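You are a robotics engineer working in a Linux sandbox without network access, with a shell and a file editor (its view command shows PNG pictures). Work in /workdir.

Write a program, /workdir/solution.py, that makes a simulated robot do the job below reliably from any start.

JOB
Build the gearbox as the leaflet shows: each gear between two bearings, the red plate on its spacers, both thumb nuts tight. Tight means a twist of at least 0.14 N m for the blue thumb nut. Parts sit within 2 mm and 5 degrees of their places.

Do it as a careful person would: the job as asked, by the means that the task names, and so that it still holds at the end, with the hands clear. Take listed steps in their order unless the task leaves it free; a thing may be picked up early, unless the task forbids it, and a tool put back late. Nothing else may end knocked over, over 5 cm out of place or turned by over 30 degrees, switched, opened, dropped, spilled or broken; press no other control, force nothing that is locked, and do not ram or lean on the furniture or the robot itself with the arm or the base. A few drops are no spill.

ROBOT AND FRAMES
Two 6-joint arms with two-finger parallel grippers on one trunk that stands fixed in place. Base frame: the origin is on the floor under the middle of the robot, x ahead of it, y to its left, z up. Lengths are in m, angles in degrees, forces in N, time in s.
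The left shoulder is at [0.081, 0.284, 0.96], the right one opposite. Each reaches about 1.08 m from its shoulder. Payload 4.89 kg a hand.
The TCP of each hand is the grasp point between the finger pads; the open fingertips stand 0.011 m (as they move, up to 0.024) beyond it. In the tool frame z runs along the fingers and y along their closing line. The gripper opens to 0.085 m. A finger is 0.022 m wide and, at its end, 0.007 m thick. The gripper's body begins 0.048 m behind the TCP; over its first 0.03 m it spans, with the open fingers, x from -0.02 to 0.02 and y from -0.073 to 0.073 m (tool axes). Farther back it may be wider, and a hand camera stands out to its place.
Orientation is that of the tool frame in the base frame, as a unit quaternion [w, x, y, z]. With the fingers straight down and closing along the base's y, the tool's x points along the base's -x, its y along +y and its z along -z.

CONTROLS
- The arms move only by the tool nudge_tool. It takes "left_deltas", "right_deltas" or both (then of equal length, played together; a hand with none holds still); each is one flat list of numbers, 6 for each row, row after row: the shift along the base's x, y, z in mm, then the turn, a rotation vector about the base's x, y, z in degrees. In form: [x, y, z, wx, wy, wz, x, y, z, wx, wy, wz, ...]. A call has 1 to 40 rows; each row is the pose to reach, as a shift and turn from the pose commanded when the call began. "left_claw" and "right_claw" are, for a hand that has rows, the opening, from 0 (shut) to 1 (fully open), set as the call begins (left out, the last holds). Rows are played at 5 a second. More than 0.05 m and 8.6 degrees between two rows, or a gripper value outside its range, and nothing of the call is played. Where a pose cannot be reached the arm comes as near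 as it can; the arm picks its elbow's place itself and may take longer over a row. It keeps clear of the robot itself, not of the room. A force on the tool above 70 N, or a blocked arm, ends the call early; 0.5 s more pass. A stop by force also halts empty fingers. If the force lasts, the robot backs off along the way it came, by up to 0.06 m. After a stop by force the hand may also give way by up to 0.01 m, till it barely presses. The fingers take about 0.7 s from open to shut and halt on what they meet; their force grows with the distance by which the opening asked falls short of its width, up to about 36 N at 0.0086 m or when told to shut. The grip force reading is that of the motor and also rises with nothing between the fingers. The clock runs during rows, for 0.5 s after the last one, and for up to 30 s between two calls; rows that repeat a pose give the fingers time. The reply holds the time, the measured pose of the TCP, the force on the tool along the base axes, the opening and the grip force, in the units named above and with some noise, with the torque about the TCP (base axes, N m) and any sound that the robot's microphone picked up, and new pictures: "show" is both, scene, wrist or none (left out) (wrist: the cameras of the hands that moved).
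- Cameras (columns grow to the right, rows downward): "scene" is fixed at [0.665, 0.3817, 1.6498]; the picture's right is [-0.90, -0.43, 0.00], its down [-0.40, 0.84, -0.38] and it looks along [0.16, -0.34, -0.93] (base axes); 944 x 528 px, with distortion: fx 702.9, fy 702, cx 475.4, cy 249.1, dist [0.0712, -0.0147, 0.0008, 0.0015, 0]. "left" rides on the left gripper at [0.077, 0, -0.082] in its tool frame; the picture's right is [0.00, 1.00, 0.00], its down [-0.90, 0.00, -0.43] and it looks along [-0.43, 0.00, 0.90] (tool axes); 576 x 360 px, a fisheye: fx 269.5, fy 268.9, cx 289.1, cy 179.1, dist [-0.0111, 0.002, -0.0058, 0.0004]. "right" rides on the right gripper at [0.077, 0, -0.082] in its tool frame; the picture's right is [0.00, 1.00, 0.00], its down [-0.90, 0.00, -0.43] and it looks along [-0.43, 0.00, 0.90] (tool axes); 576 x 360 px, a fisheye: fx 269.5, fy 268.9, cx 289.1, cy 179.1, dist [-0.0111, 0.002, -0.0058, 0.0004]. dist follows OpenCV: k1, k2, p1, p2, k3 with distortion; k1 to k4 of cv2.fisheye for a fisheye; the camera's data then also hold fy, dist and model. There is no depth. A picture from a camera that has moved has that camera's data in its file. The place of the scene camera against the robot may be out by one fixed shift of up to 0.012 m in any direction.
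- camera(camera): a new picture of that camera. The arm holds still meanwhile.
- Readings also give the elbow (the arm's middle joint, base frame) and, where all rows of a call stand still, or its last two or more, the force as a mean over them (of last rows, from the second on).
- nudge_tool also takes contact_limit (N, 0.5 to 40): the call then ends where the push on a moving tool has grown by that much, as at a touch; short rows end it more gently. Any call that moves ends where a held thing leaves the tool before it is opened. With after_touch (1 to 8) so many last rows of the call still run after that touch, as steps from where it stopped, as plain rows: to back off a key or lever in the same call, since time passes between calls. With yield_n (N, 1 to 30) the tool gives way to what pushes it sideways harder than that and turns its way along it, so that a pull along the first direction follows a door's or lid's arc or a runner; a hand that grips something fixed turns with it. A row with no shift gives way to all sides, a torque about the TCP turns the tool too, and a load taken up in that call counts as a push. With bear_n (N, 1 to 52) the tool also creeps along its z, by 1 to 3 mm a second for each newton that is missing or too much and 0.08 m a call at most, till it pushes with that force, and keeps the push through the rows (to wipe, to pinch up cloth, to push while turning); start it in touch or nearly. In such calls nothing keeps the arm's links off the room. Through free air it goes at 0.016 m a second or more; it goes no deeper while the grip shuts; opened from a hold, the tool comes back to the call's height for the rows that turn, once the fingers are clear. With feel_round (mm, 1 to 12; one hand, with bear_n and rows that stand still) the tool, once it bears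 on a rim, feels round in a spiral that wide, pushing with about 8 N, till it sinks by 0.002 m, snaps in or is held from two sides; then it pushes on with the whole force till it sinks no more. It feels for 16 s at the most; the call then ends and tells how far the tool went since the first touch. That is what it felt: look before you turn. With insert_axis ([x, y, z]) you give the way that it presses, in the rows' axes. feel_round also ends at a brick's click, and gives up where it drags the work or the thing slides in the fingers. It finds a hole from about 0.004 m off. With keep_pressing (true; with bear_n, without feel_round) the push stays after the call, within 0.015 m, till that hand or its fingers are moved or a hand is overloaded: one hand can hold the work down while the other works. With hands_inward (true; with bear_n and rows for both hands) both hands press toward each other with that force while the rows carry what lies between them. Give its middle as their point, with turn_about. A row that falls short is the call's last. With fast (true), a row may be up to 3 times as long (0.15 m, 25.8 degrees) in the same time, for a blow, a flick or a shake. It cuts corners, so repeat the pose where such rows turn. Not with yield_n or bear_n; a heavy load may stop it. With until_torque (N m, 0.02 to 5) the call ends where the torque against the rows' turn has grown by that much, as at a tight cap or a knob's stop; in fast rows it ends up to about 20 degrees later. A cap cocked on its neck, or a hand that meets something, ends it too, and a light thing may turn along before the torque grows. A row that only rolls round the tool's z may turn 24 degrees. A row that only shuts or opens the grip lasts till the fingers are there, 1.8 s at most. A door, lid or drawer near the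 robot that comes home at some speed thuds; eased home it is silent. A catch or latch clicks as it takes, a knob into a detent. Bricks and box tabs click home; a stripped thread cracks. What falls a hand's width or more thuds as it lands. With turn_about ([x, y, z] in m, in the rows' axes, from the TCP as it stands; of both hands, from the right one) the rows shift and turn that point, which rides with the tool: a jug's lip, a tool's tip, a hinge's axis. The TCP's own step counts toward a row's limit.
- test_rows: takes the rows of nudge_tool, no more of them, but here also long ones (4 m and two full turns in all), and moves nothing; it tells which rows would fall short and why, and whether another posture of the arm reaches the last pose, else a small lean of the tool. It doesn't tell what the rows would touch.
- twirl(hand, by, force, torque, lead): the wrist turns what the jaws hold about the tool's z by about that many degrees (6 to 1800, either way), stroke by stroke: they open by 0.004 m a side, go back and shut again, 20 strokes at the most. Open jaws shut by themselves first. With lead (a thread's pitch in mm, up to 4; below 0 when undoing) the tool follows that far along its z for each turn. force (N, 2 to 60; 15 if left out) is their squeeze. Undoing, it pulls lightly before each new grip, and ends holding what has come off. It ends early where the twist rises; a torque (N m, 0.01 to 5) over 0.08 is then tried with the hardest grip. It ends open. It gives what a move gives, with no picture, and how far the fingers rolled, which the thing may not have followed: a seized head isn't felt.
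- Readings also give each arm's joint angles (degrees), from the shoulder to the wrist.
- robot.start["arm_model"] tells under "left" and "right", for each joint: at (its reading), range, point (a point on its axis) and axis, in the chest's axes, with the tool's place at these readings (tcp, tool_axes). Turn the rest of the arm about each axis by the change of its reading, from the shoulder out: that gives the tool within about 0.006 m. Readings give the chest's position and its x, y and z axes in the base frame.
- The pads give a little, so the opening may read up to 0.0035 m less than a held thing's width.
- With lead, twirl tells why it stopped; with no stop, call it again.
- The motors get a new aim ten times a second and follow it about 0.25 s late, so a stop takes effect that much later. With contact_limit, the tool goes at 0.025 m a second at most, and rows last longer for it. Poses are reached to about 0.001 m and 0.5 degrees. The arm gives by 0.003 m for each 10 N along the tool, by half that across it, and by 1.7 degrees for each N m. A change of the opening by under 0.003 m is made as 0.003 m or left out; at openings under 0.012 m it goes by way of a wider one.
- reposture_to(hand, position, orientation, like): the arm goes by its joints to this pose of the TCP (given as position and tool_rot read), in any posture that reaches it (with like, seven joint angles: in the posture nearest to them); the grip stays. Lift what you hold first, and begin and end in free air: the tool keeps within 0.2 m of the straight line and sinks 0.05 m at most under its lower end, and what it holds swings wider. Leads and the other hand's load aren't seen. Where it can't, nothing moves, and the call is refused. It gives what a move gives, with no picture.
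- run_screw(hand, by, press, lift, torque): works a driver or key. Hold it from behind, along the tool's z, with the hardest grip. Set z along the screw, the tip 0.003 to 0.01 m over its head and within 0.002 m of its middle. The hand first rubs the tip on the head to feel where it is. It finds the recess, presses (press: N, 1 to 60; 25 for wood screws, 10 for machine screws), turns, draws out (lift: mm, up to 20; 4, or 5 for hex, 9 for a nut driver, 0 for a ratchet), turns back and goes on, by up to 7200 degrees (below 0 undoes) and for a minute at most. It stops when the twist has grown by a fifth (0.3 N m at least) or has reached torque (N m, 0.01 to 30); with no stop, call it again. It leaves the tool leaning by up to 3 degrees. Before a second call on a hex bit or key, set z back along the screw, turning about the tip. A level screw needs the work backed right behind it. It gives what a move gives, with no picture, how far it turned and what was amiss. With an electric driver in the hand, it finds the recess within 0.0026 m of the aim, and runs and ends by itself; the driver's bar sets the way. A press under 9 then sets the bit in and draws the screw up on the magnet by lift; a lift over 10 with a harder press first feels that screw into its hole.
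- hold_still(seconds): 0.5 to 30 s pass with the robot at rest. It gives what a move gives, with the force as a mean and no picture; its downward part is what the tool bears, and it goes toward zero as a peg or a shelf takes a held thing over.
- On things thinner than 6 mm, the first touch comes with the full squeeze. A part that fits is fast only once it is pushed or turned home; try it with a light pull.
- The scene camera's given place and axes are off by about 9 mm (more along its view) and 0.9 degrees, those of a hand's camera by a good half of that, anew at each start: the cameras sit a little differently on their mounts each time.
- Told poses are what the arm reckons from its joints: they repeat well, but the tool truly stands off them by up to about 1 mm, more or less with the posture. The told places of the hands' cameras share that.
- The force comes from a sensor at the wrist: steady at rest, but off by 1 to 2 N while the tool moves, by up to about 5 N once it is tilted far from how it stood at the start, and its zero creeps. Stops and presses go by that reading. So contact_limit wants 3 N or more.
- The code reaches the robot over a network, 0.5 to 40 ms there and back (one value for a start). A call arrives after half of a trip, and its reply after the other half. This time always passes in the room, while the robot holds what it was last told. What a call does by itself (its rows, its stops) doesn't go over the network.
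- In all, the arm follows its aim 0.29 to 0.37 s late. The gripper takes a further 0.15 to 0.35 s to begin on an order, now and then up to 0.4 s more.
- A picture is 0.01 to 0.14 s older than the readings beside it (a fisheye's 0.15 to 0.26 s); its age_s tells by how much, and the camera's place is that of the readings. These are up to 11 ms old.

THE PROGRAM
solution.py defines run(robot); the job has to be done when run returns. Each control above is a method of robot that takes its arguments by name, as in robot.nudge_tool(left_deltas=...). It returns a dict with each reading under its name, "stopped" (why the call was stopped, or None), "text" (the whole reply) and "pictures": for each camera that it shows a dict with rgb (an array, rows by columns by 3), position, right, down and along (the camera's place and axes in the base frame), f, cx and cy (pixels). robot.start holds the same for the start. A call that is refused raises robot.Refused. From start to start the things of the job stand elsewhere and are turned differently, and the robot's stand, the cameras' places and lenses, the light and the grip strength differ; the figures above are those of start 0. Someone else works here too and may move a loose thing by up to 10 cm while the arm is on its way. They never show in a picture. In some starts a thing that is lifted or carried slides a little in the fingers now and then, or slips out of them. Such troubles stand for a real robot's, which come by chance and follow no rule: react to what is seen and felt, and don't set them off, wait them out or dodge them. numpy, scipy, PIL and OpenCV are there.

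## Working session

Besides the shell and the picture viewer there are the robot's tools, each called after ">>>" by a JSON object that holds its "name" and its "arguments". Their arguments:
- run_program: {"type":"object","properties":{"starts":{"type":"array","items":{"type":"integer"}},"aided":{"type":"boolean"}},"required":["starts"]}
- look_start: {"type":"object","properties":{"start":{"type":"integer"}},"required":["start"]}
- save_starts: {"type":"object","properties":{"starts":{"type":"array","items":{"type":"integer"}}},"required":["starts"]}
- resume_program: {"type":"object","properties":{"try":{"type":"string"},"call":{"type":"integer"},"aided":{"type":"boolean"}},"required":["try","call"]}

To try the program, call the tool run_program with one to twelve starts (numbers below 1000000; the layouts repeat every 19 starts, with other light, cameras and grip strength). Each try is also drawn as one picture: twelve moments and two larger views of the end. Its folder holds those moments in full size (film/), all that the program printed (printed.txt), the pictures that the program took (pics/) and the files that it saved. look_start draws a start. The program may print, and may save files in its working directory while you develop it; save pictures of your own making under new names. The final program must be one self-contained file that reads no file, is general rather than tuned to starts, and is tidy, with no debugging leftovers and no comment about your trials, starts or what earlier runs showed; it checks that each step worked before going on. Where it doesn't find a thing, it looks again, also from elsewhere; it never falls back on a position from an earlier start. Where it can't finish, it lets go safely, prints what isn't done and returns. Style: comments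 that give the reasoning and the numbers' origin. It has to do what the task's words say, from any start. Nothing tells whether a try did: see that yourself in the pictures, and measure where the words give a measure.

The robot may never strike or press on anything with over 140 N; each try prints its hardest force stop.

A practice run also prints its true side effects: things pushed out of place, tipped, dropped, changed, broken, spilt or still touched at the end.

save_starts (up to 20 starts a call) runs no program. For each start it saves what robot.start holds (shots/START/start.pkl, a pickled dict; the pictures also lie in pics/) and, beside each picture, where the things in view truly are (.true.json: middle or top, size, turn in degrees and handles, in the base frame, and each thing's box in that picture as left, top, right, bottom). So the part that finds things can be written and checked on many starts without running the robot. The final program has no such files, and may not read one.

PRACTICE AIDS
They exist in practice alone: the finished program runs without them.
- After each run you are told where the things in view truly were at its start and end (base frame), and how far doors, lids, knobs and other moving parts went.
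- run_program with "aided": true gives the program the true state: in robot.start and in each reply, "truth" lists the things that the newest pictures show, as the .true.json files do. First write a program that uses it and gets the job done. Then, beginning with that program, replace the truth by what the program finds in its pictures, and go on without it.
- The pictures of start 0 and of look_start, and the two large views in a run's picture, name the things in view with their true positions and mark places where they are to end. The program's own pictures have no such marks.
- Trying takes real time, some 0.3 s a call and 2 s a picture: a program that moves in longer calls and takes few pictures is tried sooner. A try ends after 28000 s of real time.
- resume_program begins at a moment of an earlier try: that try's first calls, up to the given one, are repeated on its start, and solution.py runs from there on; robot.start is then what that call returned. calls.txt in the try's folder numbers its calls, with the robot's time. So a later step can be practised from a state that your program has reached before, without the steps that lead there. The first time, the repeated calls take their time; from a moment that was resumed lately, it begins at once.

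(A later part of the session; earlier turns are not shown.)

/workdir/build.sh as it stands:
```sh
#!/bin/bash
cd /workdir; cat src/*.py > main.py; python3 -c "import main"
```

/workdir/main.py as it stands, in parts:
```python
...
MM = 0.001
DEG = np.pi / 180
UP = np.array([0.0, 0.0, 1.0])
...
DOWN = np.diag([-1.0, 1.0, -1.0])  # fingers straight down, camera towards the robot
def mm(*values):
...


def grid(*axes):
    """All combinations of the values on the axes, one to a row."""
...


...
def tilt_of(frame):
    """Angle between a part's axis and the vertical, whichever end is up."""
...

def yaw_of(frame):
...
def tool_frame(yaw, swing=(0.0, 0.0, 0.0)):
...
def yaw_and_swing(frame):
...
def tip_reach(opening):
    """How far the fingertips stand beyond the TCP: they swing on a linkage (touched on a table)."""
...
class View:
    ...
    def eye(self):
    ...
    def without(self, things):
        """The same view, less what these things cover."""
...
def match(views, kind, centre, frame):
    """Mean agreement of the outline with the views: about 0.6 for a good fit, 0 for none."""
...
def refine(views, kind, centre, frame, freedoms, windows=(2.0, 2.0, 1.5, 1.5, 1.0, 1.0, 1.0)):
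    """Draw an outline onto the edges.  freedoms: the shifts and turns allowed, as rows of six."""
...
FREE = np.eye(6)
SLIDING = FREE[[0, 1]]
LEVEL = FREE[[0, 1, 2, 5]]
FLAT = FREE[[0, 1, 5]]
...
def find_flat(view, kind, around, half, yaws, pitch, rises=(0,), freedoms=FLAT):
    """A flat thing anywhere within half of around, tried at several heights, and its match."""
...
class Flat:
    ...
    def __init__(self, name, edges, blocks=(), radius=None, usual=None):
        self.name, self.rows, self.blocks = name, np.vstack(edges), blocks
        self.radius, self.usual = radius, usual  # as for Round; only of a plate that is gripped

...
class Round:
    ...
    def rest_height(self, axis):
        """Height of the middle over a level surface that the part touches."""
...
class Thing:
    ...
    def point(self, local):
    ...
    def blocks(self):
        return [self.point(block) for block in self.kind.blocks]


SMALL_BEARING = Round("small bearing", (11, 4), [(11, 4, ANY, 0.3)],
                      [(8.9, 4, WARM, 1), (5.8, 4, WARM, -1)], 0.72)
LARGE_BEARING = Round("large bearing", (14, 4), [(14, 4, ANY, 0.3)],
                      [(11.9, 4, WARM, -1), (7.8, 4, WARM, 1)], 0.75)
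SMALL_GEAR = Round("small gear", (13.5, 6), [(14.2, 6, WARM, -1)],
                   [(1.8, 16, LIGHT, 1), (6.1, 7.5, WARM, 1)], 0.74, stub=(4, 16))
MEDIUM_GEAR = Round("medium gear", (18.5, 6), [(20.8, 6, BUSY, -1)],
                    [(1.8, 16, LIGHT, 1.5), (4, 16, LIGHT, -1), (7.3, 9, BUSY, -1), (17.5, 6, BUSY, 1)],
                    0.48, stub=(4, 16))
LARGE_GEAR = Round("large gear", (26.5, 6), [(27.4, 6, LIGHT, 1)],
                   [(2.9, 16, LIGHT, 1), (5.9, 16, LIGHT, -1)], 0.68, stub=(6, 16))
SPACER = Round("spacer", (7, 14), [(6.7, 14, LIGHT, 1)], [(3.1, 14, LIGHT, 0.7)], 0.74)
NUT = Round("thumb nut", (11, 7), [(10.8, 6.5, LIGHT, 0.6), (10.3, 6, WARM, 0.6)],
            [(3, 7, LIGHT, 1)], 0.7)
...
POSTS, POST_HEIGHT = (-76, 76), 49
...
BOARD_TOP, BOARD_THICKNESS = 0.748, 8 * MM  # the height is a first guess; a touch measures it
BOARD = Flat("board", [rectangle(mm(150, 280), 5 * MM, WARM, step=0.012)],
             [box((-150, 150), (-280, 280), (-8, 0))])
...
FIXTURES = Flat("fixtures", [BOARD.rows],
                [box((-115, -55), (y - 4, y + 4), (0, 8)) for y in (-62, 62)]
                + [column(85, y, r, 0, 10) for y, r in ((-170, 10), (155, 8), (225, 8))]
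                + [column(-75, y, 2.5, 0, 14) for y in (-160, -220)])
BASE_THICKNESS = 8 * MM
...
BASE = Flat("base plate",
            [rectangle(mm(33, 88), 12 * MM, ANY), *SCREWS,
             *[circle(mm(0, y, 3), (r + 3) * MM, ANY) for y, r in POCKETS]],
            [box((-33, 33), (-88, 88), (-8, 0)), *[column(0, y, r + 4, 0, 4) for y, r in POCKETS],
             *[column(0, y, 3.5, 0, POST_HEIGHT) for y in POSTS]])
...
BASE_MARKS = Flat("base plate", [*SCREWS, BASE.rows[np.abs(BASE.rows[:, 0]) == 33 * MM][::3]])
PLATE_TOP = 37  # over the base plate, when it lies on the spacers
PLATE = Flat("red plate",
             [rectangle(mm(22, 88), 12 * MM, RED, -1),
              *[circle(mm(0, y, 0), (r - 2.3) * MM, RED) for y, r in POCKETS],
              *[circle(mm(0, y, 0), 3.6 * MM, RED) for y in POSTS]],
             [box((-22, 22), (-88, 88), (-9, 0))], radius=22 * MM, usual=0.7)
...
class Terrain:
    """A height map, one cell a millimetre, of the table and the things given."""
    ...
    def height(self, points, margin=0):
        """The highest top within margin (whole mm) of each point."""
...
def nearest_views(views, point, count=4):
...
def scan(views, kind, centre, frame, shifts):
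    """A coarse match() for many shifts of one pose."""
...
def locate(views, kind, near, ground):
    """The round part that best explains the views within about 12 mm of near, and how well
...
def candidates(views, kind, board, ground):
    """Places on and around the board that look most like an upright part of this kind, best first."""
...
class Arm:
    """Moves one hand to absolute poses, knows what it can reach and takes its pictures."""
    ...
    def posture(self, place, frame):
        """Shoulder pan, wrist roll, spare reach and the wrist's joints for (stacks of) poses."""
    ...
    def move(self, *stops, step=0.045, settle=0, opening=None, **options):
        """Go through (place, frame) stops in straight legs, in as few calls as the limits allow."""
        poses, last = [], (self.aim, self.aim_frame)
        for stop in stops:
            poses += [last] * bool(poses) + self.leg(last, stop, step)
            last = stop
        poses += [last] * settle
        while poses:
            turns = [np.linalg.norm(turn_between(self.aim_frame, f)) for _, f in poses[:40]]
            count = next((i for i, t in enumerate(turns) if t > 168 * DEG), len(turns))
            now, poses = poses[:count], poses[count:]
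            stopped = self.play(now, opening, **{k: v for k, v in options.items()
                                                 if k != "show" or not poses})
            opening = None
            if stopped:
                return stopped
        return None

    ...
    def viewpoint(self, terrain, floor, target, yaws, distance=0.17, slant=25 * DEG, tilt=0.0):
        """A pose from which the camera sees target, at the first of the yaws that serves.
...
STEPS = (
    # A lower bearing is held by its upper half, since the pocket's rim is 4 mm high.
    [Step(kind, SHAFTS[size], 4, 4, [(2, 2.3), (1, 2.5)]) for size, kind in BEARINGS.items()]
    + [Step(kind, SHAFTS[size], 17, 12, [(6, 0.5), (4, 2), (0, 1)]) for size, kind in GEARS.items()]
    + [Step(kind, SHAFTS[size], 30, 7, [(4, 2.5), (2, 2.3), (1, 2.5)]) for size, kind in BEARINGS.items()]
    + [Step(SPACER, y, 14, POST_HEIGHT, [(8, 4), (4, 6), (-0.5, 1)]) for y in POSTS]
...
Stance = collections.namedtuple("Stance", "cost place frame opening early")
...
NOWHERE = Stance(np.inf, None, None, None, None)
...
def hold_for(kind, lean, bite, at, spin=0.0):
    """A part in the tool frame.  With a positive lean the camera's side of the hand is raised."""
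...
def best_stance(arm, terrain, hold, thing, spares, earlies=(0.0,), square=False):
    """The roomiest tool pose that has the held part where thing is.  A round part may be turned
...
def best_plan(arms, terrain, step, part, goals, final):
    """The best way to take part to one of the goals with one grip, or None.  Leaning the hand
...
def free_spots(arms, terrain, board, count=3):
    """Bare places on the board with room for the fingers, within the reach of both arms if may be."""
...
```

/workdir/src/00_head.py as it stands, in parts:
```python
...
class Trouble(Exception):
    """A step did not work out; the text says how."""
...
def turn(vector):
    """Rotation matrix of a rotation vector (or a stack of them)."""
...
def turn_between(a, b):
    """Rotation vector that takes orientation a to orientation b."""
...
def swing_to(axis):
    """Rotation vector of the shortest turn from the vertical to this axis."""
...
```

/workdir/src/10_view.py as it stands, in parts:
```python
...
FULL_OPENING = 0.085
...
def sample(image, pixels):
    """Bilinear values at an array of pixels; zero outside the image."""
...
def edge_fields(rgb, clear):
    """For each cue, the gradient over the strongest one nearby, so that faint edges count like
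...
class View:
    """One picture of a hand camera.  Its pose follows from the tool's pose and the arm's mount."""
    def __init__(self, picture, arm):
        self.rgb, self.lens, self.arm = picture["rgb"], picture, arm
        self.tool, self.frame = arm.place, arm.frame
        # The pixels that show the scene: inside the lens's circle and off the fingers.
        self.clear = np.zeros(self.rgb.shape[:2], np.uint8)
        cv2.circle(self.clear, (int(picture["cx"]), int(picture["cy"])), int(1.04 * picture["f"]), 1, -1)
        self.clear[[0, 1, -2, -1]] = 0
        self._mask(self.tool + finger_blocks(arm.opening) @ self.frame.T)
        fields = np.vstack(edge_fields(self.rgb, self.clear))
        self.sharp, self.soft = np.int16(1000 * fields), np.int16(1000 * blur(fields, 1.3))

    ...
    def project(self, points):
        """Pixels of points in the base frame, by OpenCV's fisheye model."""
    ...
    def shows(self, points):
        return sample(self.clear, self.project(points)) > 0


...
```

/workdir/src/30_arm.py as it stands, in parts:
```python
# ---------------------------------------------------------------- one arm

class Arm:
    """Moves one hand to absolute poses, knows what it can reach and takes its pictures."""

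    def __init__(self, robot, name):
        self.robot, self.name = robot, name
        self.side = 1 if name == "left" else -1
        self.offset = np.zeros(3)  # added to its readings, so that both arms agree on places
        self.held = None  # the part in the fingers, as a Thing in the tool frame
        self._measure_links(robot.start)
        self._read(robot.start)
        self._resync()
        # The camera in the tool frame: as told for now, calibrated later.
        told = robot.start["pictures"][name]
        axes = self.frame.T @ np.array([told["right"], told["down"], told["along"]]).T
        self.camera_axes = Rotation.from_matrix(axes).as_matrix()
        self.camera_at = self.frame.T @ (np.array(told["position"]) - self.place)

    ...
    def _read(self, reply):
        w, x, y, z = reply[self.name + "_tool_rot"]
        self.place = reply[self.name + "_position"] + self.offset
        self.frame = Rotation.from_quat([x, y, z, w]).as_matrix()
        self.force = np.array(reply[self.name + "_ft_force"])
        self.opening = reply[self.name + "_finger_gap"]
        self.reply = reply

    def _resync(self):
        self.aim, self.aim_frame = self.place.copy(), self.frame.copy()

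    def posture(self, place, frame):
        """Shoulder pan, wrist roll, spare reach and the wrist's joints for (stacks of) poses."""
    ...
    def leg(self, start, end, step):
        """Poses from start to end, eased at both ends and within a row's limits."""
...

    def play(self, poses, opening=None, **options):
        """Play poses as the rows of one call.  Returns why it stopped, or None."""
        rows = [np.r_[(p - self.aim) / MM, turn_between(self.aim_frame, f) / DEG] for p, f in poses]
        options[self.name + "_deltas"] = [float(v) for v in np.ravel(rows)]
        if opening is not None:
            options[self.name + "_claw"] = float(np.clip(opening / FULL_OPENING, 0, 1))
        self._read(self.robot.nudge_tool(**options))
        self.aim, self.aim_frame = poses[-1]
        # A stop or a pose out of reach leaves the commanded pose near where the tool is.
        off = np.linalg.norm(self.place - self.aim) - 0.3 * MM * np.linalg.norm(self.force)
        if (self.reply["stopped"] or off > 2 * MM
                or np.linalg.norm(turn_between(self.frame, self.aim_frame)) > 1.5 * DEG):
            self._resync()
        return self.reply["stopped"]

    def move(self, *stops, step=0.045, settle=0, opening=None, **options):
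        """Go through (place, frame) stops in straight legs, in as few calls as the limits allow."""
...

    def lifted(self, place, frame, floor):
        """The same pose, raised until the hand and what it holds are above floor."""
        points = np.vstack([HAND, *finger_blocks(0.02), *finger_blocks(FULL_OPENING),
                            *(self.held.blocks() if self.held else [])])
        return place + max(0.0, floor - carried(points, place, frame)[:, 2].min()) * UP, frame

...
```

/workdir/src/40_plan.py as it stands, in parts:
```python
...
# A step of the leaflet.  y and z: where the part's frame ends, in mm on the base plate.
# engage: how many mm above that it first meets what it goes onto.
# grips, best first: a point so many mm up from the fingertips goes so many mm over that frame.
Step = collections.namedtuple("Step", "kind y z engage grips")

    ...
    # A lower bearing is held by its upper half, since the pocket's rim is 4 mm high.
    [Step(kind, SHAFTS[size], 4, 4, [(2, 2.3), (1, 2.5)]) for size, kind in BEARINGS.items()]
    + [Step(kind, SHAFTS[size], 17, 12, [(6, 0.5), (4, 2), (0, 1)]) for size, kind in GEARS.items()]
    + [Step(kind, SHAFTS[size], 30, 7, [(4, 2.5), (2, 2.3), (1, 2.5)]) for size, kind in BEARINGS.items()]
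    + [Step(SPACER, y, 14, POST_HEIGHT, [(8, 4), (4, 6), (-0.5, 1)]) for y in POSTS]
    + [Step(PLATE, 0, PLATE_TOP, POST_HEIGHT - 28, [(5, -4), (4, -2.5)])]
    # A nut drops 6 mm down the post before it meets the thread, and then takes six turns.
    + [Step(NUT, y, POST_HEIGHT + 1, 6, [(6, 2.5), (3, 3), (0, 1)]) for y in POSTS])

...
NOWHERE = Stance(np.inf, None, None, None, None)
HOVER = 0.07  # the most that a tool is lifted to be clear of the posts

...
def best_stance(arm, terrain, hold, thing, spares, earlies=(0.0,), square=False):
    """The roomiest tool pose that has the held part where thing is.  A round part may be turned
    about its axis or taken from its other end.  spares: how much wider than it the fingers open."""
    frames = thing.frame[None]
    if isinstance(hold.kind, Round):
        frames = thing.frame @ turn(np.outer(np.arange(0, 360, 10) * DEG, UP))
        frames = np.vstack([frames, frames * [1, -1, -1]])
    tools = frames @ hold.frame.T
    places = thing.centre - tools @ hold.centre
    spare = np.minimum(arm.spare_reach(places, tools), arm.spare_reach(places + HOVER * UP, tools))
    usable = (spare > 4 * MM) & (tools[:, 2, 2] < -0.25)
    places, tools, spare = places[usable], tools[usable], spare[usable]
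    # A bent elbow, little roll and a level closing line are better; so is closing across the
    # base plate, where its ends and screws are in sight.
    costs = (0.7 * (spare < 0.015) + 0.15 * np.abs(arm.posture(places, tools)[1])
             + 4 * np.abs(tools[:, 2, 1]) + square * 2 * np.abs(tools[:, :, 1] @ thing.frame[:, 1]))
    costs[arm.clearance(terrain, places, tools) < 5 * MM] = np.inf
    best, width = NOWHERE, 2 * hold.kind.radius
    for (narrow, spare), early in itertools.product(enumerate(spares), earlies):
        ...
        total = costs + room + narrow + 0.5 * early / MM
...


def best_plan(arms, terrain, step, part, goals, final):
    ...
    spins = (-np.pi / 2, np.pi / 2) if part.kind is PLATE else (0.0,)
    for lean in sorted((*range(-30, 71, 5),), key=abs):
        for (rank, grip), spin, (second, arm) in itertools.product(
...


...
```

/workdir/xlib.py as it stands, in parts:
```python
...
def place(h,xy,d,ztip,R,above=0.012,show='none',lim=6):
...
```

```bash
cd /workdir; df -h . | tail -1; du -sh runs; python3 - <<'E'
import re
p='src/30_arm.py';s=open(p).read()
s=s.replace('''        self._read(robot.start)
        self._resync()
''','''        self._read(robot.start)
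''')
s=s.replace('''        self.force = np.array(reply[self.name + "_ft_force"])
''','')
s=s.replace('''    def _resync(self):
        self.aim, self.aim_frame = self.place.copy(), self.frame.copy()

''','''    def _call(self, control, **options):
        """Use one of the robot's controls.  Returns why it stopped early, or None."""
        try:
            self._read(control(**options))
        except self.robot.Refused as why:
            raise Trouble(f"a call for the {self.name} arm was refused: {why}") from why
        return self.reply["stopped"]

''')
a=s.index('    def play(');b=s.index('    def lifted(')
s=s[:a]+'''    def move(self, *stops, step=0.045, settle=0, opening=None, show="none", **options):
        """Go through (place, frame) stops in straight legs, in as few calls as the limits allow.
        Rows count from the measured pose, so each move makes up for what the last one missed."""
        poses, last = [], (self.place, self.frame)
        for stop in stops:
            poses += [last] * bool(poses) + self.leg(last, stop, step)
            last = stop
        poses += [last] * settle
        claw = {} if opening is None else {self.name + "_claw": float(min(opening / FULL_OPENING, 1))}
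        while poses:
            rows = [np.r_[(p - self.place) / MM, turn_between(self.frame, f) / DEG] for p, f in poses[:40]]
            rows = list(itertools.takewhile(lambda row: np.linalg.norm(row[3:]) < 168, rows))
            poses = poses[len(rows):]
            if self._call(self.robot.nudge_tool, show="none" if poses else show, **claw, **options,
                          **{self.name + "_deltas": np.ravel(rows).tolist()}):
                break
        return self.reply["stopped"]

    def go(self, *stops, **options):
        """As move, where nothing should be met."""
        stopped = self.move(*stops, **options)
        if stopped or np.linalg.norm(self.place - stops[-1][0]) > 5 * MM:
            raise Trouble(f"the {self.name} arm did not get there: {stopped or 'it fell short'}")

    def ease(self, place, frame):
        """Go among the parts, slowly enough to give up at a light touch."""
        self.go((place, frame), step=5 * MM, contact_limit=TOUCH)

    def feel(self, place, frame):
        """Go down until something is touched, and tell how far above place that was.
        It aims 4 mm deeper, since the arm gives by 2 mm before the touch is felt."""
        self.move((place - 4 * MM * UP, frame), step=2 * MM, contact_limit=TOUCH)
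        return (self.place - place)[2]

    def grip(self, opening):
        self.go((self.place, self.frame), opening=opening, settle=1)

    def grips(self, kind):
        """Whether the shut fingers have that part's width, which reads up to 3.5 mm too small."""
        return -4.5 * MM < self.opening - 2 * kind.radius < 2 * MM

    def look(self, *stops, **options):
        """Go there and take a picture; two still rows let it catch up with the readings."""
        self.go(*stops, settle=2, show="wrist", **options)
        return View(self.reply["pictures"][self.name], self)

    def twirl(self, **options):
        return self._call(self.robot.twirl, hand=self.name, **options)

    def correct(self, by):
        self.offset, self.place = self.offset + by, self.place + by

    def in_hand(self):
        """The held part in the base frame."""
        return Thing(self.held.kind, self.place + self.frame @ self.held.centre, self.frame @ self.held.frame)

'''+s[b:]
s=s.replace('self.aim, self.aim_frame','self.place, self.frame')
s=s.replace('''# ---------------------------------------------------------------- one arm

''','''# ---------------------------------------------------------------- one arm

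TOUCH = 6.0  # N: well over the 2 N that the wrist's sensor is off by while it moves


''')
open(p,'w').write(s)

p='src/10_view.py';s=open(p).read()
s=s.replace('''        fields = np.vstack(edge_fields(self.rgb, self.clear))
''','''        self.in_sight = self.clear
        fields = np.vstack(edge_fields(self.rgb, self.clear))
''')
s=s.replace("return sample(self.clear, self.project(points)) > 0","return sample(self.in_sight, self.project(points)) > 0")
open(p,'w').write(s)

p='src/40_plan.py';s=open(p).read()
s=s.replace('''        frames = thing.frame @ turn(np.outer(np.arange(0, 360, 10) * DEG, UP))
''','''        axis = thing.frame[:, 2] * np.sign(thing.frame[2, 2] + 1e-9)
        level = np.arctan2(axis[1], axis[0])  # start from a turn with a level closing line
        frames = turn(swing_to(axis)) @ turn(np.outer(level + np.arange(0, 360, 10) * DEG, UP))
''')
s=s.replace("HOVER = 0.07 ","HOVER = 0.08 ")
s=s.replace('''# engage: how many mm above that it first meets what it goes onto.
''','''# engage: how many mm above that it first meets what it goes onto.
# slack: within so many mm of home it is past all that it can land on, and may be let go.
''')
s=s.replace('"kind y z engage grips"','"kind y z engage slack grips"')
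s=s.replace("4, 4, [(2, 2.3), (1, 2.5)])","4, 4, 2, ((2, 2.3), (1, 2.5)))")
s=s.replace("17, 12, [(6, 0.5), (4, 2), (0, 1)])","17, 12, 3, ((6, 0.5), (4, 2), (0, 1)))")
s=s.replace("30, 7, [(4, 2.5), (2, 2.3), (1, 2.5)])","30, 7, 3, ((4, 2.5), (2, 2.3), (1, 2.5)))")
s=s.replace("POST_HEIGHT, [(8, 4), (4, 6), (-0.5, 1)])","POST_HEIGHT, 35, ((8, 4), (4, 6), (-0.5, 1)))")
s=s.replace("POST_HEIGHT - 28, [(5, -4), (4, -2.5)])","POST_HEIGHT - 28, 2.5, ((5, -4), (4, -2.5)))")
s=s.replace("6, [(6, 2.5), (3, 3), (0, 1)])","6, 3, ((6, 2.5), (3, 3), (0, 1)))")
s=s.replace("sorted((*range(-30, 71, 5),), key=abs)","sorted(range(-30, 71, 5), key=abs)")
open(p,'w').write(s)
E
./build.sh; export OMP_NUM_THREADS=1 OPENBLAS_NUM_THREADS=1; python3 t_plan.py 7 4 18 2
```

```text
/dev/vda        252G  2.1G   80G   3% /
603M	runs
    large gear 26 26.8 [ 0.  -0.4 -0.8] 0.99
    spacer 90 89.3 [ 0.2 -0.6 -0.5] 0.89
7  lbR0/1 sbR0/1 sbL0/1 mgL0/0 sgL0/2 lgR0/0 lbR0/0 sbL0/1 sbL0/2 ssR-25/8 ssL60/13 rpR0/0 tnR-10/1 tnL-10/2 5s
    small gear 46 47.4 [-0.1  0.5 -0.4] 0.99
    spacer 90 85.6 [-0.8  1.2 -0.5] 1.08
4  lbR0/1 sbR0/1 sbL0/1 mgL0/1 sgL-30/7 lgR0/0 lbR0/0 sbL0/1 sbL0/2 ssR0/3 ssR55/14 rpR0/0 tnR-10/1 tnL-10/2 5s
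    small gear 90 87.4 [-0.7 -0.9  0.2] 0.94
    large gear 26 26.2 [-0.1  0.6  0.6] 0.98
18  lbR0/1 sbL0/1 sbL0/1 mgL0/1 sgL-30/7 lgR-20/3 lbR0/0 sbL0/2 sbL0/2 ssR0/3 ssR-15/5 rpL0/1 tnL-5/1 tnL-5/1 5s
2  lbR-5/3 sbL0/1 sbL0/1 mgL-5/1 sgL0/2 lgR-10/2 lbR-5/3 sbL0/2 sbL0/2 ssR-5/4 ssL35/10 rpL-5/1 tnL-15/3 tnL-20/4 4s
```

```bash
cd /workdir; cat > src/50_job.py <<'E'
# ---------------------------------------------------------------- the job

# The most distinct parts are looked for first; what they cover is then left out of the pictures.
SEARCH_ORDER = (SMALL_GEAR, LARGE_BEARING, NUT, SMALL_BEARING, LARGE_GEAR, SPACER, MEDIUM_GEAR)
# Where to try again, in mm along the tool's x and y, when a part lands on a rim.  The pads centre
# it along y, so x is the more doubtful; the chamfers take up about 1 mm.
PECKS = ((0, 0), (1, 0), (-1, 0), (0, 1), (0, -1), (2, 0), (-2, 0))
TWIST = 0.2  # N m: the 0.14 asked for, and a margin for the sensor's error
ATTEMPTS = 8


class Job:
    def __init__(self, robot):
        self.arms = [Arm(robot, "right"), Arm(robot, "left")]  # the one last used comes first
        self.board = self.base = None
        self.loose = []  # parts that lie about, as last seen
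        self.doubts = []  # parts that a close look did not bear out
        self.placed, self.tightened = [], []  # steps
        self.surveys = 0

    # ------------------------------------------------------------ what is where

    @property
    def floor(self):
        """Hands travel above this height, 8 mm over a nut that sits loose on its post."""
        return self.base.centre[2] + (POST_HEIGHT + 16) * MM

    def goal(self, step):
        return Thing(step.kind, self.base.point(mm(0, step.y, step.z)), self.base.frame)

    def built(self):
        return [self.goal(step) for step in self.placed]

    def ground(self):
        """What a loose part can rest on."""
        return Terrain(self.board, [self.base, *self.built()])

    def terrain(self, but=None):
        fixtures = Thing(FIXTURES, self.board.centre, self.board.frame)
        return Terrain(self.board, [fixtures, self.base, *self.built(),
                                    *(part for part in self.loose if part is not but)])

    # ------------------------------------------------------------ getting about

    def route(self, arm, place, frame):
        """Stops to above a pose.  The other arm first makes room."""
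        if arm is not self.arms[0]:
            self.park(self.arms[0])
            self.arms.reverse()
        return arm.route(self.terrain(), self.floor, place, frame)

    def park(self, arm):
        """Back over the table's edge on its own side, clear of the other arm's work."""
        place = np.array([0.52, 0.35 * arm.side, 1.03])
        arm.go(*(arm.route(self.terrain(), self.floor, place, DOWN) if self.base else [(place, DOWN)]))

    def view(self, arm, target, yaws, **options):
        """A picture of target from the first of the yaws that can be reached, in a list; or none."""
        pose = arm.viewpoint(self.terrain(), self.floor, target, yaws, **options)
        return [arm.look(*self.route(arm, *pose), opening=FULL_OPENING)] if pose else []

    def side_view(self, arm, target, yaw, **options):
        """The same from a quarter turn round, whichever way the wrist has more room."""
        pan = arm.posture(target, DOWN)[0]
        yaws = sorted((yaw - np.pi / 2, yaw + np.pi / 2), key=lambda y: abs(wrap(y - pan)))
        return self.view(arm, target, yaws, **options)

    def release(self, arm, opening):
        arm.grip(opening)
        arm.held = None
        arm.go(arm.lifted(arm.place, arm.frame, self.floor))

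    # ------------------------------------------------------------ getting ready

    def prepare(self):
        """Find the board and the base plate, and calibrate both hands on that."""
        self.park(self.arms[1])
        arm = self.arms[0]
        for x, y in (0.72, -0.03), (0.70, -0.15), (0.66, 0.08):  # 0.35 m up, the camera sees it all
            view = arm.look((np.array([x, y, 1.02]), DOWN), opening=FULL_OPENING)
            self.board, _ = find_flat(view, BOARD, np.array([0.8, 0, BOARD_TOP]), (0.15, 0.25),
                                      np.arange(-30, 31, 1.5) * DEG, 3 * MM)
            self.base, score = find_flat(view, BASE, self.board.centre + BASE_THICKNESS * UP,
                                         (0.17, 0.25), np.arange(0, 360, 4) * DEG, 2 * MM)
            try:
                if score < 0.2:
                    raise Trouble("the base plate is not in sight")
                self.base = self.calibrate(arm)
                break
            except Trouble as trouble:
                print("looking again:", trouble)
        else:
            raise Trouble("the base plate was not found")
        self.board, _ = find_flat(view, BOARD, np.r_[self.board.centre[:2], self.base.centre[2] - BASE_THICKNESS],
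                                  (0.05, 0.05), yaw_of(self.board.frame) + np.arange(-3, 4) * DEG, 3 * MM)
        other = self.arms[1]
        self.persist(lambda: other.correct(self.base.centre - self.calibrate(other).centre))

    def calibrate(self, arm):
        """Calibrate the arm's camera.  Returns the base plate as that arm measures it."""
        target, quarter = self.base.centre, arm.side * np.pi / 2
        views = (self.view(arm, target, [-quarter], slant=20 * DEG)
                 + self.view(arm, target, [0.0], tilt=24 * DEG)
                 + self.view(arm, target, [quarter], slant=20 * DEG))
        told = arm.camera_at, arm.camera_axes
        base = calibrate(arm, views, self.base, felt=False)
        # Pictures leave the height a millimetre in doubt, so the shut fingers feel for it,
        # on a bare strip beside the pockets.
        frame = tool_frame(yaw_of(base.frame) % np.pi - np.pi / 2)
        spot = min((base.point(mm(x, y, 0)) for x in (-27, 27) for y in (-45, 45)),
                   key=lambda spot: np.linalg.norm(spot - arm.shoulder)) + tip_reach(0) * UP
        arm.go(*self.route(arm, spot, frame), opening=0)
        arm.ease(spot + 8 * MM * UP, frame)
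        rise = arm.feel(spot, frame)
        arm.go(arm.lifted(arm.place, frame, self.floor))
        if abs(rise) > 3.5 * MM:
            raise Trouble("the base plate was not felt where it was seen")
        arm.camera_at, arm.camera_axes = told
        return calibrate(arm, views, Thing(BASE, base.centre + rise * UP, base.frame), felt=True)

    # ------------------------------------------------------------ looking

    def survey(self):
        """Photograph the board and its surroundings, each time from another side, and list the parts."""
        yaw = (0, 50, -50)[self.surveys % 3] * DEG
        self.surveys += 1
        views = []
        for arm in list(self.arms):
            for x, y in (-130, 80), (0, 80), (120, 80), (120, 240), (0, 240), (-130, 240):
                views += self.view(arm, self.board.point(mm(x, y * arm.side, 0)), [yaw, 0.0],
                                   distance=0.22, slant=12 * DEG)
        self.recognise(views)

    def recognise(self, views):
        wanted = collections.Counter(step.kind for step in STEPS if step not in self.placed)
        self.board = Thing(BOARD, *refine(views, BOARD, self.board.centre, self.board.frame, FLAT))
        self.loose = []
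        if wanted[PLATE]:
            finds = [find_flat(view, PLATE, self.board.centre + 17 * MM * UP, (0.2, 0.25),
                               np.arange(0, 360, 6) * DEG, 3 * MM)[0]
                     for view in nearest_views(views, self.board.centre)]
            plate = max(finds, key=lambda find: match(views, PLATE, find.centre, find.frame))
            self.loose.append(Thing(PLATE, *refine(views, PLATE, plate.centre, plate.frame, LEVEL)))
        ground = self.ground()
        views = [view.without([self.base, *self.built(), *self.loose]) for view in views]
        for kind in filter(wanted.get, SEARCH_ORDER):
            finds = []
            for spot in itertools.islice(candidates(views, kind, self.board, ground), wanted[kind] + 2):
                part, quality = locate(nearest_views(views, spot), kind, spot, ground)
                finds.append((quality - 0.25 * sum(part.is_like(doubt) for doubt in self.doubts), part))
            parts = []
            for quality, part in sorted(finds, key=lambda find: -find[0]):
                if quality > 0.4 and len(parts) < wanted[kind] and not any(map(part.is_like, parts)):
                    parts.append(part)
            self.loose += parts
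            views = [view.without(parts) for view in views]

    def inspect(self, arm, part, yaw):
        """Measure a part from two sides, last from where it will be gripped."""
        views = self.side_view(arm, part.centre, yaw) + self.view(arm, part.centre, [yaw, 0.0])
        if not views:
            raise Trouble(f"the {part.kind.name} can't be looked at")
        if part.kind is PLATE:
            yaws = yaw_of(part.frame) + (np.arange(-6, 7, 2)[:, None] + [0, 180]).ravel() * DEG
            seen, _ = find_flat(views[-1], PLATE, part.centre, (0.02, 0.02), yaws, MM)
            seen = Thing(PLATE, *refine(views, PLATE, seen.centre, seen.frame, FREE))
            if tilt_of(seen.frame) < 2 * DEG:
                seen.frame = turn(yaw_of(seen.frame) * UP)
        else:
            ground = self.ground()
            seen, _ = locate(views, part.kind, part.centre, ground)
            # What it rests on tells its height better than the pictures do.
            rest = ground.height(seen.centre) + part.kind.rest_height(seen.frame[:, 2])
            if abs(seen.centre[2] - rest) < 1.5 * MM:
                seen.centre[2] = rest
        if min(seen.quality([view]) for view in views) < 0.55:
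            self.doubts.append(part)
            raise Trouble(f"the {part.kind.name} is not where it was seen")
        return seen

    def track_base(self, arm, view):
        """The base plate lies loose, so it is measured anew before each part goes on."""
        if any(step.kind is PLATE for step in self.placed):
            marks, rise, cover = PLATE, PLATE_TOP * MM * UP, [p for p in self.built() if p.kind is NUT]
        else:
            marks, rise, cover = BASE_MARKS, np.zeros(3), self.built()
        view = view.without(cover + ([arm.in_hand()] if arm.held else []))
        seen = Thing(marks, *refine([view], marks, self.base.centre + rise, self.base.frame, FLAT))
        if seen.quality([view]) < 0.5:
            yaws = yaw_of(self.base.frame) + np.arange(-40, 41, 2) * DEG
            seen, _ = find_flat(view, marks, self.base.centre + rise, (0.11, 0.11), yaws, 1.5 * MM)
        if seen.quality([view]) >= 0.5:
            self.base = Thing(BASE, seen.centre - rise, seen.frame)

    def is_home(self, arm, step):
        """Whether the part is seen in its place; a second view is taken before saying no."""
        goal, yaw = self.goal(step), yaw_and_swing(arm.frame)[0]
        views = self.view(arm, goal.centre, [yaw, 0.0])
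        for freedoms in SLIDING, FREE[:3]:
            for view in views[-1:]:
                self.track_base(arm, view)
            goal = self.goal(step)
            seen = Thing(step.kind, *refine(views, step.kind, goal.centre, goal.frame, freedoms))
            if seen.quality(views) > 0.5 and np.linalg.norm(seen.centre - goal.centre) < 1.5 * MM:
                return True
            if freedoms is SLIDING:
                views += self.side_view(arm, goal.centre, yaw)
        return False

    # ------------------------------------------------------------ handling

    def plan(self, step, part):
        """Straight to its place if one grip can do that, else to a free spot for a new grip."""
        terrain = self.terrain(but=part)
        plan = best_plan(self.arms, terrain, step, part, [self.goal(step)], True)
        if not plan and part.kind is not PLATE:
            plan = best_plan(self.arms, terrain, step, part, self.stands(part.kind, terrain), False)
        return plan

    def stands(self, kind, terrain):
        return [Thing(kind, spot + kind.length * UP, np.eye(3))
                for spot in free_spots(self.arms, terrain, self.board)]

    def choose(self, step):
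        """The handiest part for this step and a plan for it, after a survey if none is known."""
        if not any(part.kind is step.kind for part in self.loose):
            self.survey()
        plans = [(self.plan(step, part), part) for part in self.loose if part.kind is step.kind]
        if not any(plan for plan, _ in plans):
            self.doubts += [part for _, part in plans]
            raise Trouble(f"no {step.kind.name} was found that can be gripped")
        return min((pair for pair in plans if pair[0]), key=lambda pair: (not pair[0].final, pair[0].cost))

    def pick(self, plan, part):
        arm, stance = plan.arm, plan.pick
        arm.go(*self.route(arm, stance.place, stance.frame), opening=stance.opening)
        arm.ease(stance.place, stance.frame)
        arm.go((stance.place, stance.frame), opening=0, settle=2)
        if not arm.grips(part.kind):
            self.release(arm, stance.opening)
            raise Trouble(f"the fingers did not close on the {part.kind.name}")
        arm.held = plan.hold
        self.loose.remove(part)
        arm.ease(stance.place + 15 * MM * UP, stance.frame)  # off a stand or peg

    def has_slid(self, arm, view):
        """Check the part in the fingers; if it has slid, note how it is held now."""
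        if not arm.grips(arm.held.kind):
            raise Trouble(f"the {arm.held.kind.name} slipped out of the fingers")
        seen = locate_held(view, arm.in_hand())
        off = np.linalg.norm(seen.centre - arm.in_hand().centre)
        tilt = np.linalg.norm(turn_between(seen.frame, arm.in_hand().frame))
        if off < 1.5 * MM and tilt < 4 * DEG:
            return False
        arm.held = Thing(seen.kind, (seen.centre - arm.place) @ arm.frame, arm.frame.T @ seen.frame)
        return True

    def fit(self, arm, step):
        """Take the held part to its place and let it down until it is felt to be home."""
        for _ in range(3):
            goal = self.goal(step)
            put = best_stance(arm, self.terrain(), arm.held, goal, mm(7), mm(0, 1.5), square=True)
            if put is NOWHERE:
                raise Trouble(f"the {step.kind.name} can't be put in as it is held")
            view = arm.look(*self.route(arm, put.place, put.frame))
            slid = self.has_slid(arm, view)
            if step.kind is not PLATE:  # which hides the base plate
                self.track_base(arm, view)
            if not slid and np.linalg.norm(self.goal(step).centre - goal.centre) < 3 * MM:
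                break
        frame = self.base.frame @ goal.frame.T @ put.frame
        home = self.goal(step).centre - frame @ arm.held.centre
        across = frame[:, 1]
        for x, y in PECKS:
            place = home + (x * np.cross(across, UP) + y * across) * MM
            arm.ease(place + (step.engage + 4) * MM * UP, frame)
            if arm.feel(place, frame) < max(step.slack * MM, put.early + 1.2 * MM):
                return self.release(arm, put.opening)
            if not arm.grips(step.kind):
                break
        raise Trouble(f"the {step.kind.name} did not go in")

    def set_down(self, arm):
        """Stand the held part on a free spot; the red plate goes back on its rails."""
        kind, terrain = arm.held.kind, self.terrain()
        spots = ([Thing(PLATE, self.board.point(mm(-85, 0, 17)), self.base.frame)] if kind is PLATE
                 else self.stands(kind, terrain))
        put, spot = min(((best_stance(arm, terrain, arm.held, spot, mm(7), mm(0, 2, 5, 12)), spot)
                         for spot in spots), key=lambda pair: pair[0].cost)
        if put is NOWHERE:  # it can't be stood upright: it is laid down as it hangs
            place = spot.centre + kind.radius * UP - arm.frame @ arm.held.centre
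            put = Stance(0, place, arm.frame, arm.opening + 7 * MM, 0)
        arm.go(*self.route(arm, put.place, put.frame))
        arm.move((put.place + (put.early + 4 * MM) * UP, put.frame), step=5 * MM, contact_limit=TOUCH)
        arm.feel(put.place, put.frame)
        self.loose.append(spot)
        self.release(arm, put.opening)

    def recover(self):
        """After any trouble: empty the hand, raise it, and trust nothing that was seen before."""
        arm = self.arms[0]
        if arm.held:
            arm.grip(0)
        if arm.held and arm.grips(arm.held.kind):
            arm.go(arm.lifted(arm.place, arm.frame, self.floor), step=5 * MM)
            self.set_down(arm)
        else:
            self.release(arm, arm.opening + 7 * MM)

    def persist(self, action):
        """Do something, and after trouble start it again."""
        for _ in range(ATTEMPTS):
            try:
                return action()
            except Trouble as trouble:
                print("trying again:", trouble)
                self.recover()
                self.loose = []
        raise Trouble("it failed too often")

    def place(self, step):
        """One step of the leaflet, by way of a regrip or two if need be."""
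        for _ in range(3):
            plan, part = self.choose(step)
            if step.kind is PLATE:
                for view in self.view(plan.arm, self.base.centre, [yaw_and_swing(plan.put.frame)[0]]):
                    self.track_base(plan.arm, view)
            seen = self.inspect(plan.arm, part, yaw_and_swing(plan.pick.frame)[0])
            self.loose[self.loose.index(part)] = seen
            plan = self.plan(step, seen)
            if not plan:
                raise Trouble(f"the {step.kind.name} can't be gripped as it lies")
            self.pick(plan, seen)
            if not plan.final:
                self.set_down(plan.arm)
                continue
            self.fit(plan.arm, step)
            self.placed.append(step)
            if not self.is_home(plan.arm, step):
                self.placed.remove(step)
                raise Trouble(f"the {step.kind.name} is not seen in its place")
            return
        raise Trouble(f"no grip takes the {step.kind.name} to its place")

    def tighten(self, step):
        """Screw a nut down with the hand upright over it, and feel that it has reached the plate."""
        hold = hold_for(NUT, 0, *step.grips[0])
        terrain = Terrain(self.board, [self.base, *(self.goal(s) for s in self.placed if s is not step)])
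        stance, arm = min(((best_stance(arm, terrain, hold, self.goal(step), mm(10)), arm)
                           for arm in self.arms), key=lambda pair: pair[0].cost)
        if stance is NOWHERE:
            raise Trouble("the thumb nut is out of reach")
        for _ in range(3):  # five turns a call; six are needed
            self.track_base(arm, arm.look(*self.route(arm, stance.place, stance.frame), opening=stance.opening))
            place = self.goal(step).centre - stance.frame @ hold.centre
            top = self.nut_top(arm, step, stance.frame)
            arm.go((arm.place, stance.frame), opening=stance.opening, settle=1)
            arm.ease(place + (top - 57 * MM) * UP, stance.frame)
            stopped = arm.twirl(by=1800, force=15, torque=TWIST, lead=1)
            arm.go(arm.lifted(arm.place, arm.frame, self.floor))
            if stopped and "torque" in stopped and self.nut_top(arm, step, stance.frame) < 52.5 * MM:
                return self.tightened.append(step)
        raise Trouble("the thumb nut did not screw down")

    def nut_top(self, arm, step, frame):
        """Height of a nut's top over the base plate, by a touch with the shut fingers:
        57 mm where the thread begins, 51 mm on the red plate."""
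        place = self.base.point(mm(0, step.y, 51)) + tip_reach(0) * UP
        arm.go(*self.route(arm, place, frame), opening=0, settle=1)
        top = 51 * MM + arm.feel(place, frame)
        arm.go(arm.lifted(arm.place, frame, self.floor))
        return top

    def build(self):
        self.prepare()
        for step in STEPS:
            self.persist(lambda: self.place(step))
        for step in STEPS[-2:]:
            self.persist(lambda: self.tighten(step))


def run(robot):
    job = Job(robot)
    try:
        job.build()
    except Trouble as trouble:
        print("stopped:", trouble)
    try:
        if job.arms[0].held:
            job.recover()
        job.park(job.arms[0])
    except Trouble as trouble:
        print("the hand could not be taken clear:", trouble)
    undone = [f"fit a {step.kind.name}" for step in STEPS if step not in job.placed]
    undone += ["tighten a thumb nut" for step in STEPS[-2:] if step not in job.tightened]
    print("not done: " + ", ".join(undone) if undone else "the gearbox is built")
E
python3 - <<'E'
p='/workdir/src/20_kit.py';s=open(p).read()
s=s.replace('''        return [self.point(block) for block in self.kind.blocks]

''','''        return [self.point(block) for block in self.kind.blocks]

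    def quality(self, views):
        """How well the views bear it out: 1 is usual, and an outline put anywhere gets up to a half."""
        return match(views, self.kind, self.centre, self.frame) / self.kind.usual

    def is_like(self, other):
        return self.kind is other.kind and np.linalg.norm(self.centre - other.centre) < self.kind.radius

''',1)
s=s.replace("self.radius, self.usual = radius, usual  # as for Round; only of a plate that is gripped","self.radius, self.usual = radius, usual  # as for Round")
s=s.replace("[::3]])\n","[::3]], usual=0.6)\n")
s+='''def locate_held(view, part):
    """The part in the fingers, given how it was gripped.  Between the pads it can only slide
    in their plane and swing about the closing line."""
    x, y, z = view.frame.T
    freedoms = np.array([[*x, 0, 0, 0], [*z, 0, 0, 0], [0, 0, 0, *y]])
    shifts = MM * grid(range(-10, 11), range(-8, 13, 2)) @ [x, z]
    tries = []
    for swing in np.arange(-45, 46, 5 if part.kind is PLATE else 9) * DEG:
        frame = turn(swing * y) @ part.frame
        scores = scan([view], part.kind, part.centre, frame, shifts)
        tries.append((scores.max(), part.centre + shifts[scores.argmax()], frame))
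    tries.sort(key=lambda t: -t[0])
    first, *others = [Thing(part.kind, *refine([view], part.kind, centre, frame, freedoms))
                      for _, centre, frame in [(0, part.centre, part.frame), *tries[:3]]]
    best = max(others, key=lambda thing: thing.quality([view]))
    return best if best.quality([view]) > first.quality([view]) + 0.1 else first


'''
open(p,'w').write(s)
E
./build.sh
cat > devrun.py <<'E'
"""dev wrapper: logs views and events around main.Job"""
import sys,pickle,time,inspect,numpy as np,cv2,importlib.util,os,shutil
def load(path):
    spec=importlib.util.spec_from_file_location('main',path);M=importlib.util.module_from_spec(spec);sys.modules['main']=M;spec.loader.exec_module(M);return M
def T3(t): return (t.kind.name,t.centre.copy(),t.frame.copy())
class Stop(Exception): pass
def wrap(M,robot,stop_after=None,enforce=True):
    MM=M.MM;DEG=M.DEG;log=open('log.pkl','wb');ev=open('events.txt','w');S=dict(n=0,job=None,truth={})
    def E(*a):
        t=S['job'].arms[0].reply['t'] if S['job'] else 0
        print('%d %.0f'%(S['n'],t),*a,file=ev,flush=True)
    oc=M.Arm._call
    def _call(self,control,**o):
        r=oc(self,control,**o);S['n']+=1
        ex=[l for l in self.reply['text'].split('\n') if not l.startswith(('t:','left','right','chest','stops so far')) and 'changed by as much' not in l]
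        if ex or 'hand' in o: E('  call',self.name,[x[:160] for x in ex],np.round(self.place,4),self.reply[self.name+'_wrist_torque'] if 'hand' in o else '')
        return r
    M.Arm._call=_call
    ol=M.Arm.look
    def look(self,*a,**k):
        v=ol(self,*a,**k);j=S['job'];pic=dict(self.reply['pictures'][self.name]);pic['rgb']=cv2.imencode('.png',pic['rgb'])[1]
        tag=[f.function for f in inspect.stack(0) if f.function in('prepare','calibrate','survey','inspect','fit','is_home','tighten','place','audit','set_down')][0]
        v.n=S['n']
        pickle.dump(dict(n=S['n'],tag=tag,hand=self.name,picture=pic,place=self.place.copy(),frame=self.frame.copy(),opening=self.opening,offset=self.offset.copy(),
            mount=(self.camera_at,self.camera_axes),held=self.held and T3(self.held),base=j.base and T3(j.base),board=j.board and T3(j.board),placed=[M.STEPS.index(s) for s in j.placed],
            loose=[T3(t) for t in j.loose],truth=self.reply.get('truth')),log);log.flush()
        return v
    M.Arm.look=look
    def err(th,reply):
        T=[t for t in reply.get('truth') or [] if t['name'].split()[-1]==th.kind.name.split()[-1] or th.kind.name=='spacer' and 'spacer' in t['name']]
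        if not T: return ''
        t=min(T,key=lambda t:np.linalg.norm(t['centre']-th.centre));return 'err %s tilt %s'%(np.round((th.centre-t['centre'])/MM,1),t['tilt'])
    def hook(cls,name,after):
        o=getattr(cls,name)
        def f(self,*a,**k):
            r=o(self,*a,**k);x=after(self,r,*a,**k);return r if x is None else x
        setattr(cls,name,f)
    oi=M.Job.__init__
    def init(self,r): oi(self,r);S['job']=self
    M.Job.__init__=init
    hook(M.Job,'calibrate',lambda s,r,arm:E('cal',arm.name,np.round(r.centre/MM,2),'yaw %.2f'%(M.yaw_of(r.frame)/DEG),np.round(arm.camera_at/MM,1)))
    def sv(s,r):
        E('survey','; '.join('%s %s %.0f'%(t.kind.name,np.round(t.centre/MM),M.tilt_of(t.frame)/DEG) for t in s.loose))
        if stop_after=='survey': raise Stop
    hook(M.Job,'survey',sv)
    hook(M.Job,'inspect',lambda s,r,arm,part,yaw:E('inspect',arm.name,r.kind.name,np.round(r.centre/MM,1),'tilt %.1f'%(M.tilt_of(r.frame)/DEG),'moved',np.round((r.centre-part.centre)/MM,1),err(r,arm.reply)))
    hook(M.Job,'pick',lambda s,r,plan,part:E('pick',plan.arm.name,'lean %.0f'%(np.arcsin(np.clip(plan.hold.frame[0,2],-1,1))/DEG),'cost %.1f'%plan.cost,plan.final,'gap',plan.arm.opening))
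    hook(M.Arm,'feel',lambda s,r,place,frame:E(' feel %.1f'%(r/MM),'lat',np.round((s.place-place)[:2]/MM,1),s.reply[s.name+'_ft_force'],'' if s.reply['stopped'] else 'NO TOUCH'))
    olh=M.locate_held
    def lh(view,part):
        r=olh(view,part);E(' held',np.round((r.centre-part.centre)@view.frame/MM,1),'%.1f'%(M.turn_between(part.frame,r.frame)@view.frame[:,1]/DEG),'q %.2f/%.2f'%(r.quality([view]),part.quality([view])),err(part,view.arm.reply));return r
    M.locate_held=lh
    ot=M.Job.track_base
    def tb(s,arm,view):
        b=s.base;r=ot(s,arm,view);E(' base',np.round((s.base.centre-b.centre)[:2]/MM,2),np.round(s.base.centre[:2]/MM,2),'yaw %.2f'%(M.yaw_of(s.base.frame)/DEG),'LOST' if s.base is b else '');return r
    M.Job.track_base=tb
    def ih(s,r,arm,step):
        E('home',step.kind.name,step.y,step.z,r,err(s.goal(step),arm.reply))
        if not enforce: return True
    hook(M.Job,'is_home',ih)
    M.print=lambda *a:(E('PRINT',*a),print('[%d]'%S['n'],*a))
    t0=time.time()
    try: M.run(robot)
    except Stop: pass
    print('real %.0f s, sim %.0f s'%(time.time()-t0,S['job'].arms[0].reply['t']))
E
cat > mkdev.sh <<'E'
#!/bin/bash
# usage: mkdev.sh "wrap options"
cd /workdir; ./build.sh || exit 1; mkdir -p frozen; f=frozen/main_$(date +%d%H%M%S).py; cp main.py $f
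cat > solution.py <<EOF
import sys; sys.path.insert(0,'/workdir')
import devrun
def run(robot): devrun.wrap(devrun.load('/workdir/$f'),robot,$1)
EOF
E
chmod +x mkdev.sh; ./mkdev.sh "stop_after='survey'"; cat solution.py
```

```text
import sys; sys.path.insert(0,'/workdir')
import devrun
def run(robot): devrun.wrap(devrun.load('/workdir/frozen/main_25171531.py'),robot,stop_after='survey')
```

>>> {"name": "run_program", "arguments": {"starts": [7,2], "aided": true}}

```text
start 7: the program ran to its end; ended at 79 s after 30 calls; force stops 0; side effects: none; picture: runs/011_start7/film.png
truly, at the start (base frame, m): small sealed bearing middle [0.79, 0.225, 0.752], turned -90.0 degrees; small sealed bearing middle [0.777, 0.143, 0.752], turned 63.0 degrees; small gear middle [0.875, 0.225, 0.767], turned -90.0 degrees; small sealed bearing middle [0.727, 0.225, 0.752], turned 108.0 degrees; small sealed bearing middle [0.715, 0.16, 0.752], turned -90.0 degrees; medium gear middle [0.875, 0.155, 0.767], turned -90.0 degrees; large sealed bearing middle [0.79, -0.155, 0.752], turned -90.0 degrees; large sealed bearing middle [0.79, -0.225, 0.752], turned -90.0 degrees; large gear middle [0.866, -0.149, 0.764], turned -145.0 degrees; gearbox top plate middle [0.705, 0.0, 0.76], turned -90.0 degrees; spacer sleeve middle [0.625, 0.089, 0.746], turned 98.0 degrees; spacer sleeve middle [0.953, -0.035, 0.754], turned 86.0 degrees; blue thumb nut middle [0.908, 0.04, 0.755], turned -90.0 degrees; blue thumb nut middle [0.908, -0.04, 0.755], turned -90.0 degrees
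truly, at the end (base frame, m): small sealed bearing middle [0.79, 0.225, 0.752], turned -90.0 degrees; small sealed bearing middle [0.777, 0.143, 0.752], turned 63.0 degrees; small gear middle [0.875, 0.225, 0.767], turned -90.0 degrees; small sealed bearing middle [0.727, 0.225, 0.752], turned 108.0 degrees; small sealed bearing middle [0.715, 0.16, 0.752], turned -90.0 degrees; medium gear middle [0.875, 0.155, 0.767], turned -90.0 degrees; large sealed bearing middle [0.79, -0.155, 0.752], turned -90.0 degrees; large sealed bearing middle [0.79, -0.225, 0.752], turned -90.0 degrees; large gear middle [0.866, -0.149, 0.764], turned -145.0 degrees; gearbox top plate middle [0.705, 0.0, 0.76], turned -90.0 degrees; spacer sleeve middle [0.625, 0.089, 0.746], turned 98.0 degrees; spacer sleeve middle [0.953, -0.035, 0.754], turned 86.0 degrees; blue thumb nut middle [0.908, 0.04, 0.755], turned -90.0 degrees; blue thumb nut middle [0.908, -0.04, 0.755], turned -90.0 degrees; gearbox kit board middle [0.79, 0.0, 0.751], turned -90.0 degrees; gearbox base plate middle [0.825, 0.0, 0.777], turned -90.0 degrees
real 115 s, sim 79 s

start 2: the program ran to its end; ended at 85 s after 31 calls; force stops 0; side effects: none; picture: runs/011_start2/film.png
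truly, at the start (base frame, m): small sealed bearing middle [0.82, 0.259, 0.752], turned 2.0 degrees; small sealed bearing middle [0.84, 0.21, 0.752], turned -90.0 degrees; small gear middle [0.925, 0.275, 0.767], turned -90.0 degrees; small sealed bearing middle [0.781, 0.27, 0.752], turned 22.0 degrees; small sealed bearing middle [0.765, 0.21, 0.752], turned -90.0 degrees; medium gear middle [0.931, 0.192, 0.764], turned 156.0 degrees; large sealed bearing middle [0.832, -0.122, 0.752], turned -157.0 degrees; large sealed bearing middle [0.84, -0.175, 0.752], turned -90.0 degrees; large gear middle [0.925, -0.12, 0.767], turned -90.0 degrees; gearbox top plate middle [0.755, 0.05, 0.76], turned -90.0 degrees; spacer sleeve middle [1.002, -0.014, 0.754], turned -11.0 degrees; spacer sleeve middle [0.883, -0.182, 0.762], turned 43.0 degrees; blue thumb nut middle [0.958, 0.09, 0.755], turned -90.0 degrees; blue thumb nut middle [0.958, 0.01, 0.755], turned -90.0 degrees
truly, at the end (base frame, m): small sealed bearing middle [0.82, 0.259, 0.752], turned 2.0 degrees; small sealed bearing middle [0.84, 0.21, 0.752], turned -90.0 degrees; small gear middle [0.925, 0.275, 0.767], turned -90.0 degrees; small sealed bearing middle [0.781, 0.27, 0.752], turned 22.0 degrees; small sealed bearing middle [0.765, 0.21, 0.752], turned -90.0 degrees; medium gear middle [0.931, 0.192, 0.764], turned 156.0 degrees; large sealed bearing middle [0.832, -0.122, 0.752], turned -157.0 degrees; large sealed bearing middle [0.84, -0.175, 0.752], turned -90.0 degrees; large gear middle [0.925, -0.12, 0.767], turned -90.0 degrees; gearbox top plate middle [0.755, 0.05, 0.76], turned -90.0 degrees; spacer sleeve middle [1.002, -0.014, 0.754], turned -11.0 degrees; spacer sleeve middle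 [0.883, -0.182, 0.762], turned 43.0 degrees; blue thumb nut middle [0.958, 0.09, 0.755], turned -90.0 degrees; blue thumb nut middle [0.958, 0.01, 0.755], turned -90.0 degrees; gearbox kit board middle [0.84, 0.05, 0.751], turned -90.0 degrees; gearbox base plate middle [0.875, 0.05, 0.777], turned -90.0 degrees
real 115 s, sim 85 s
```

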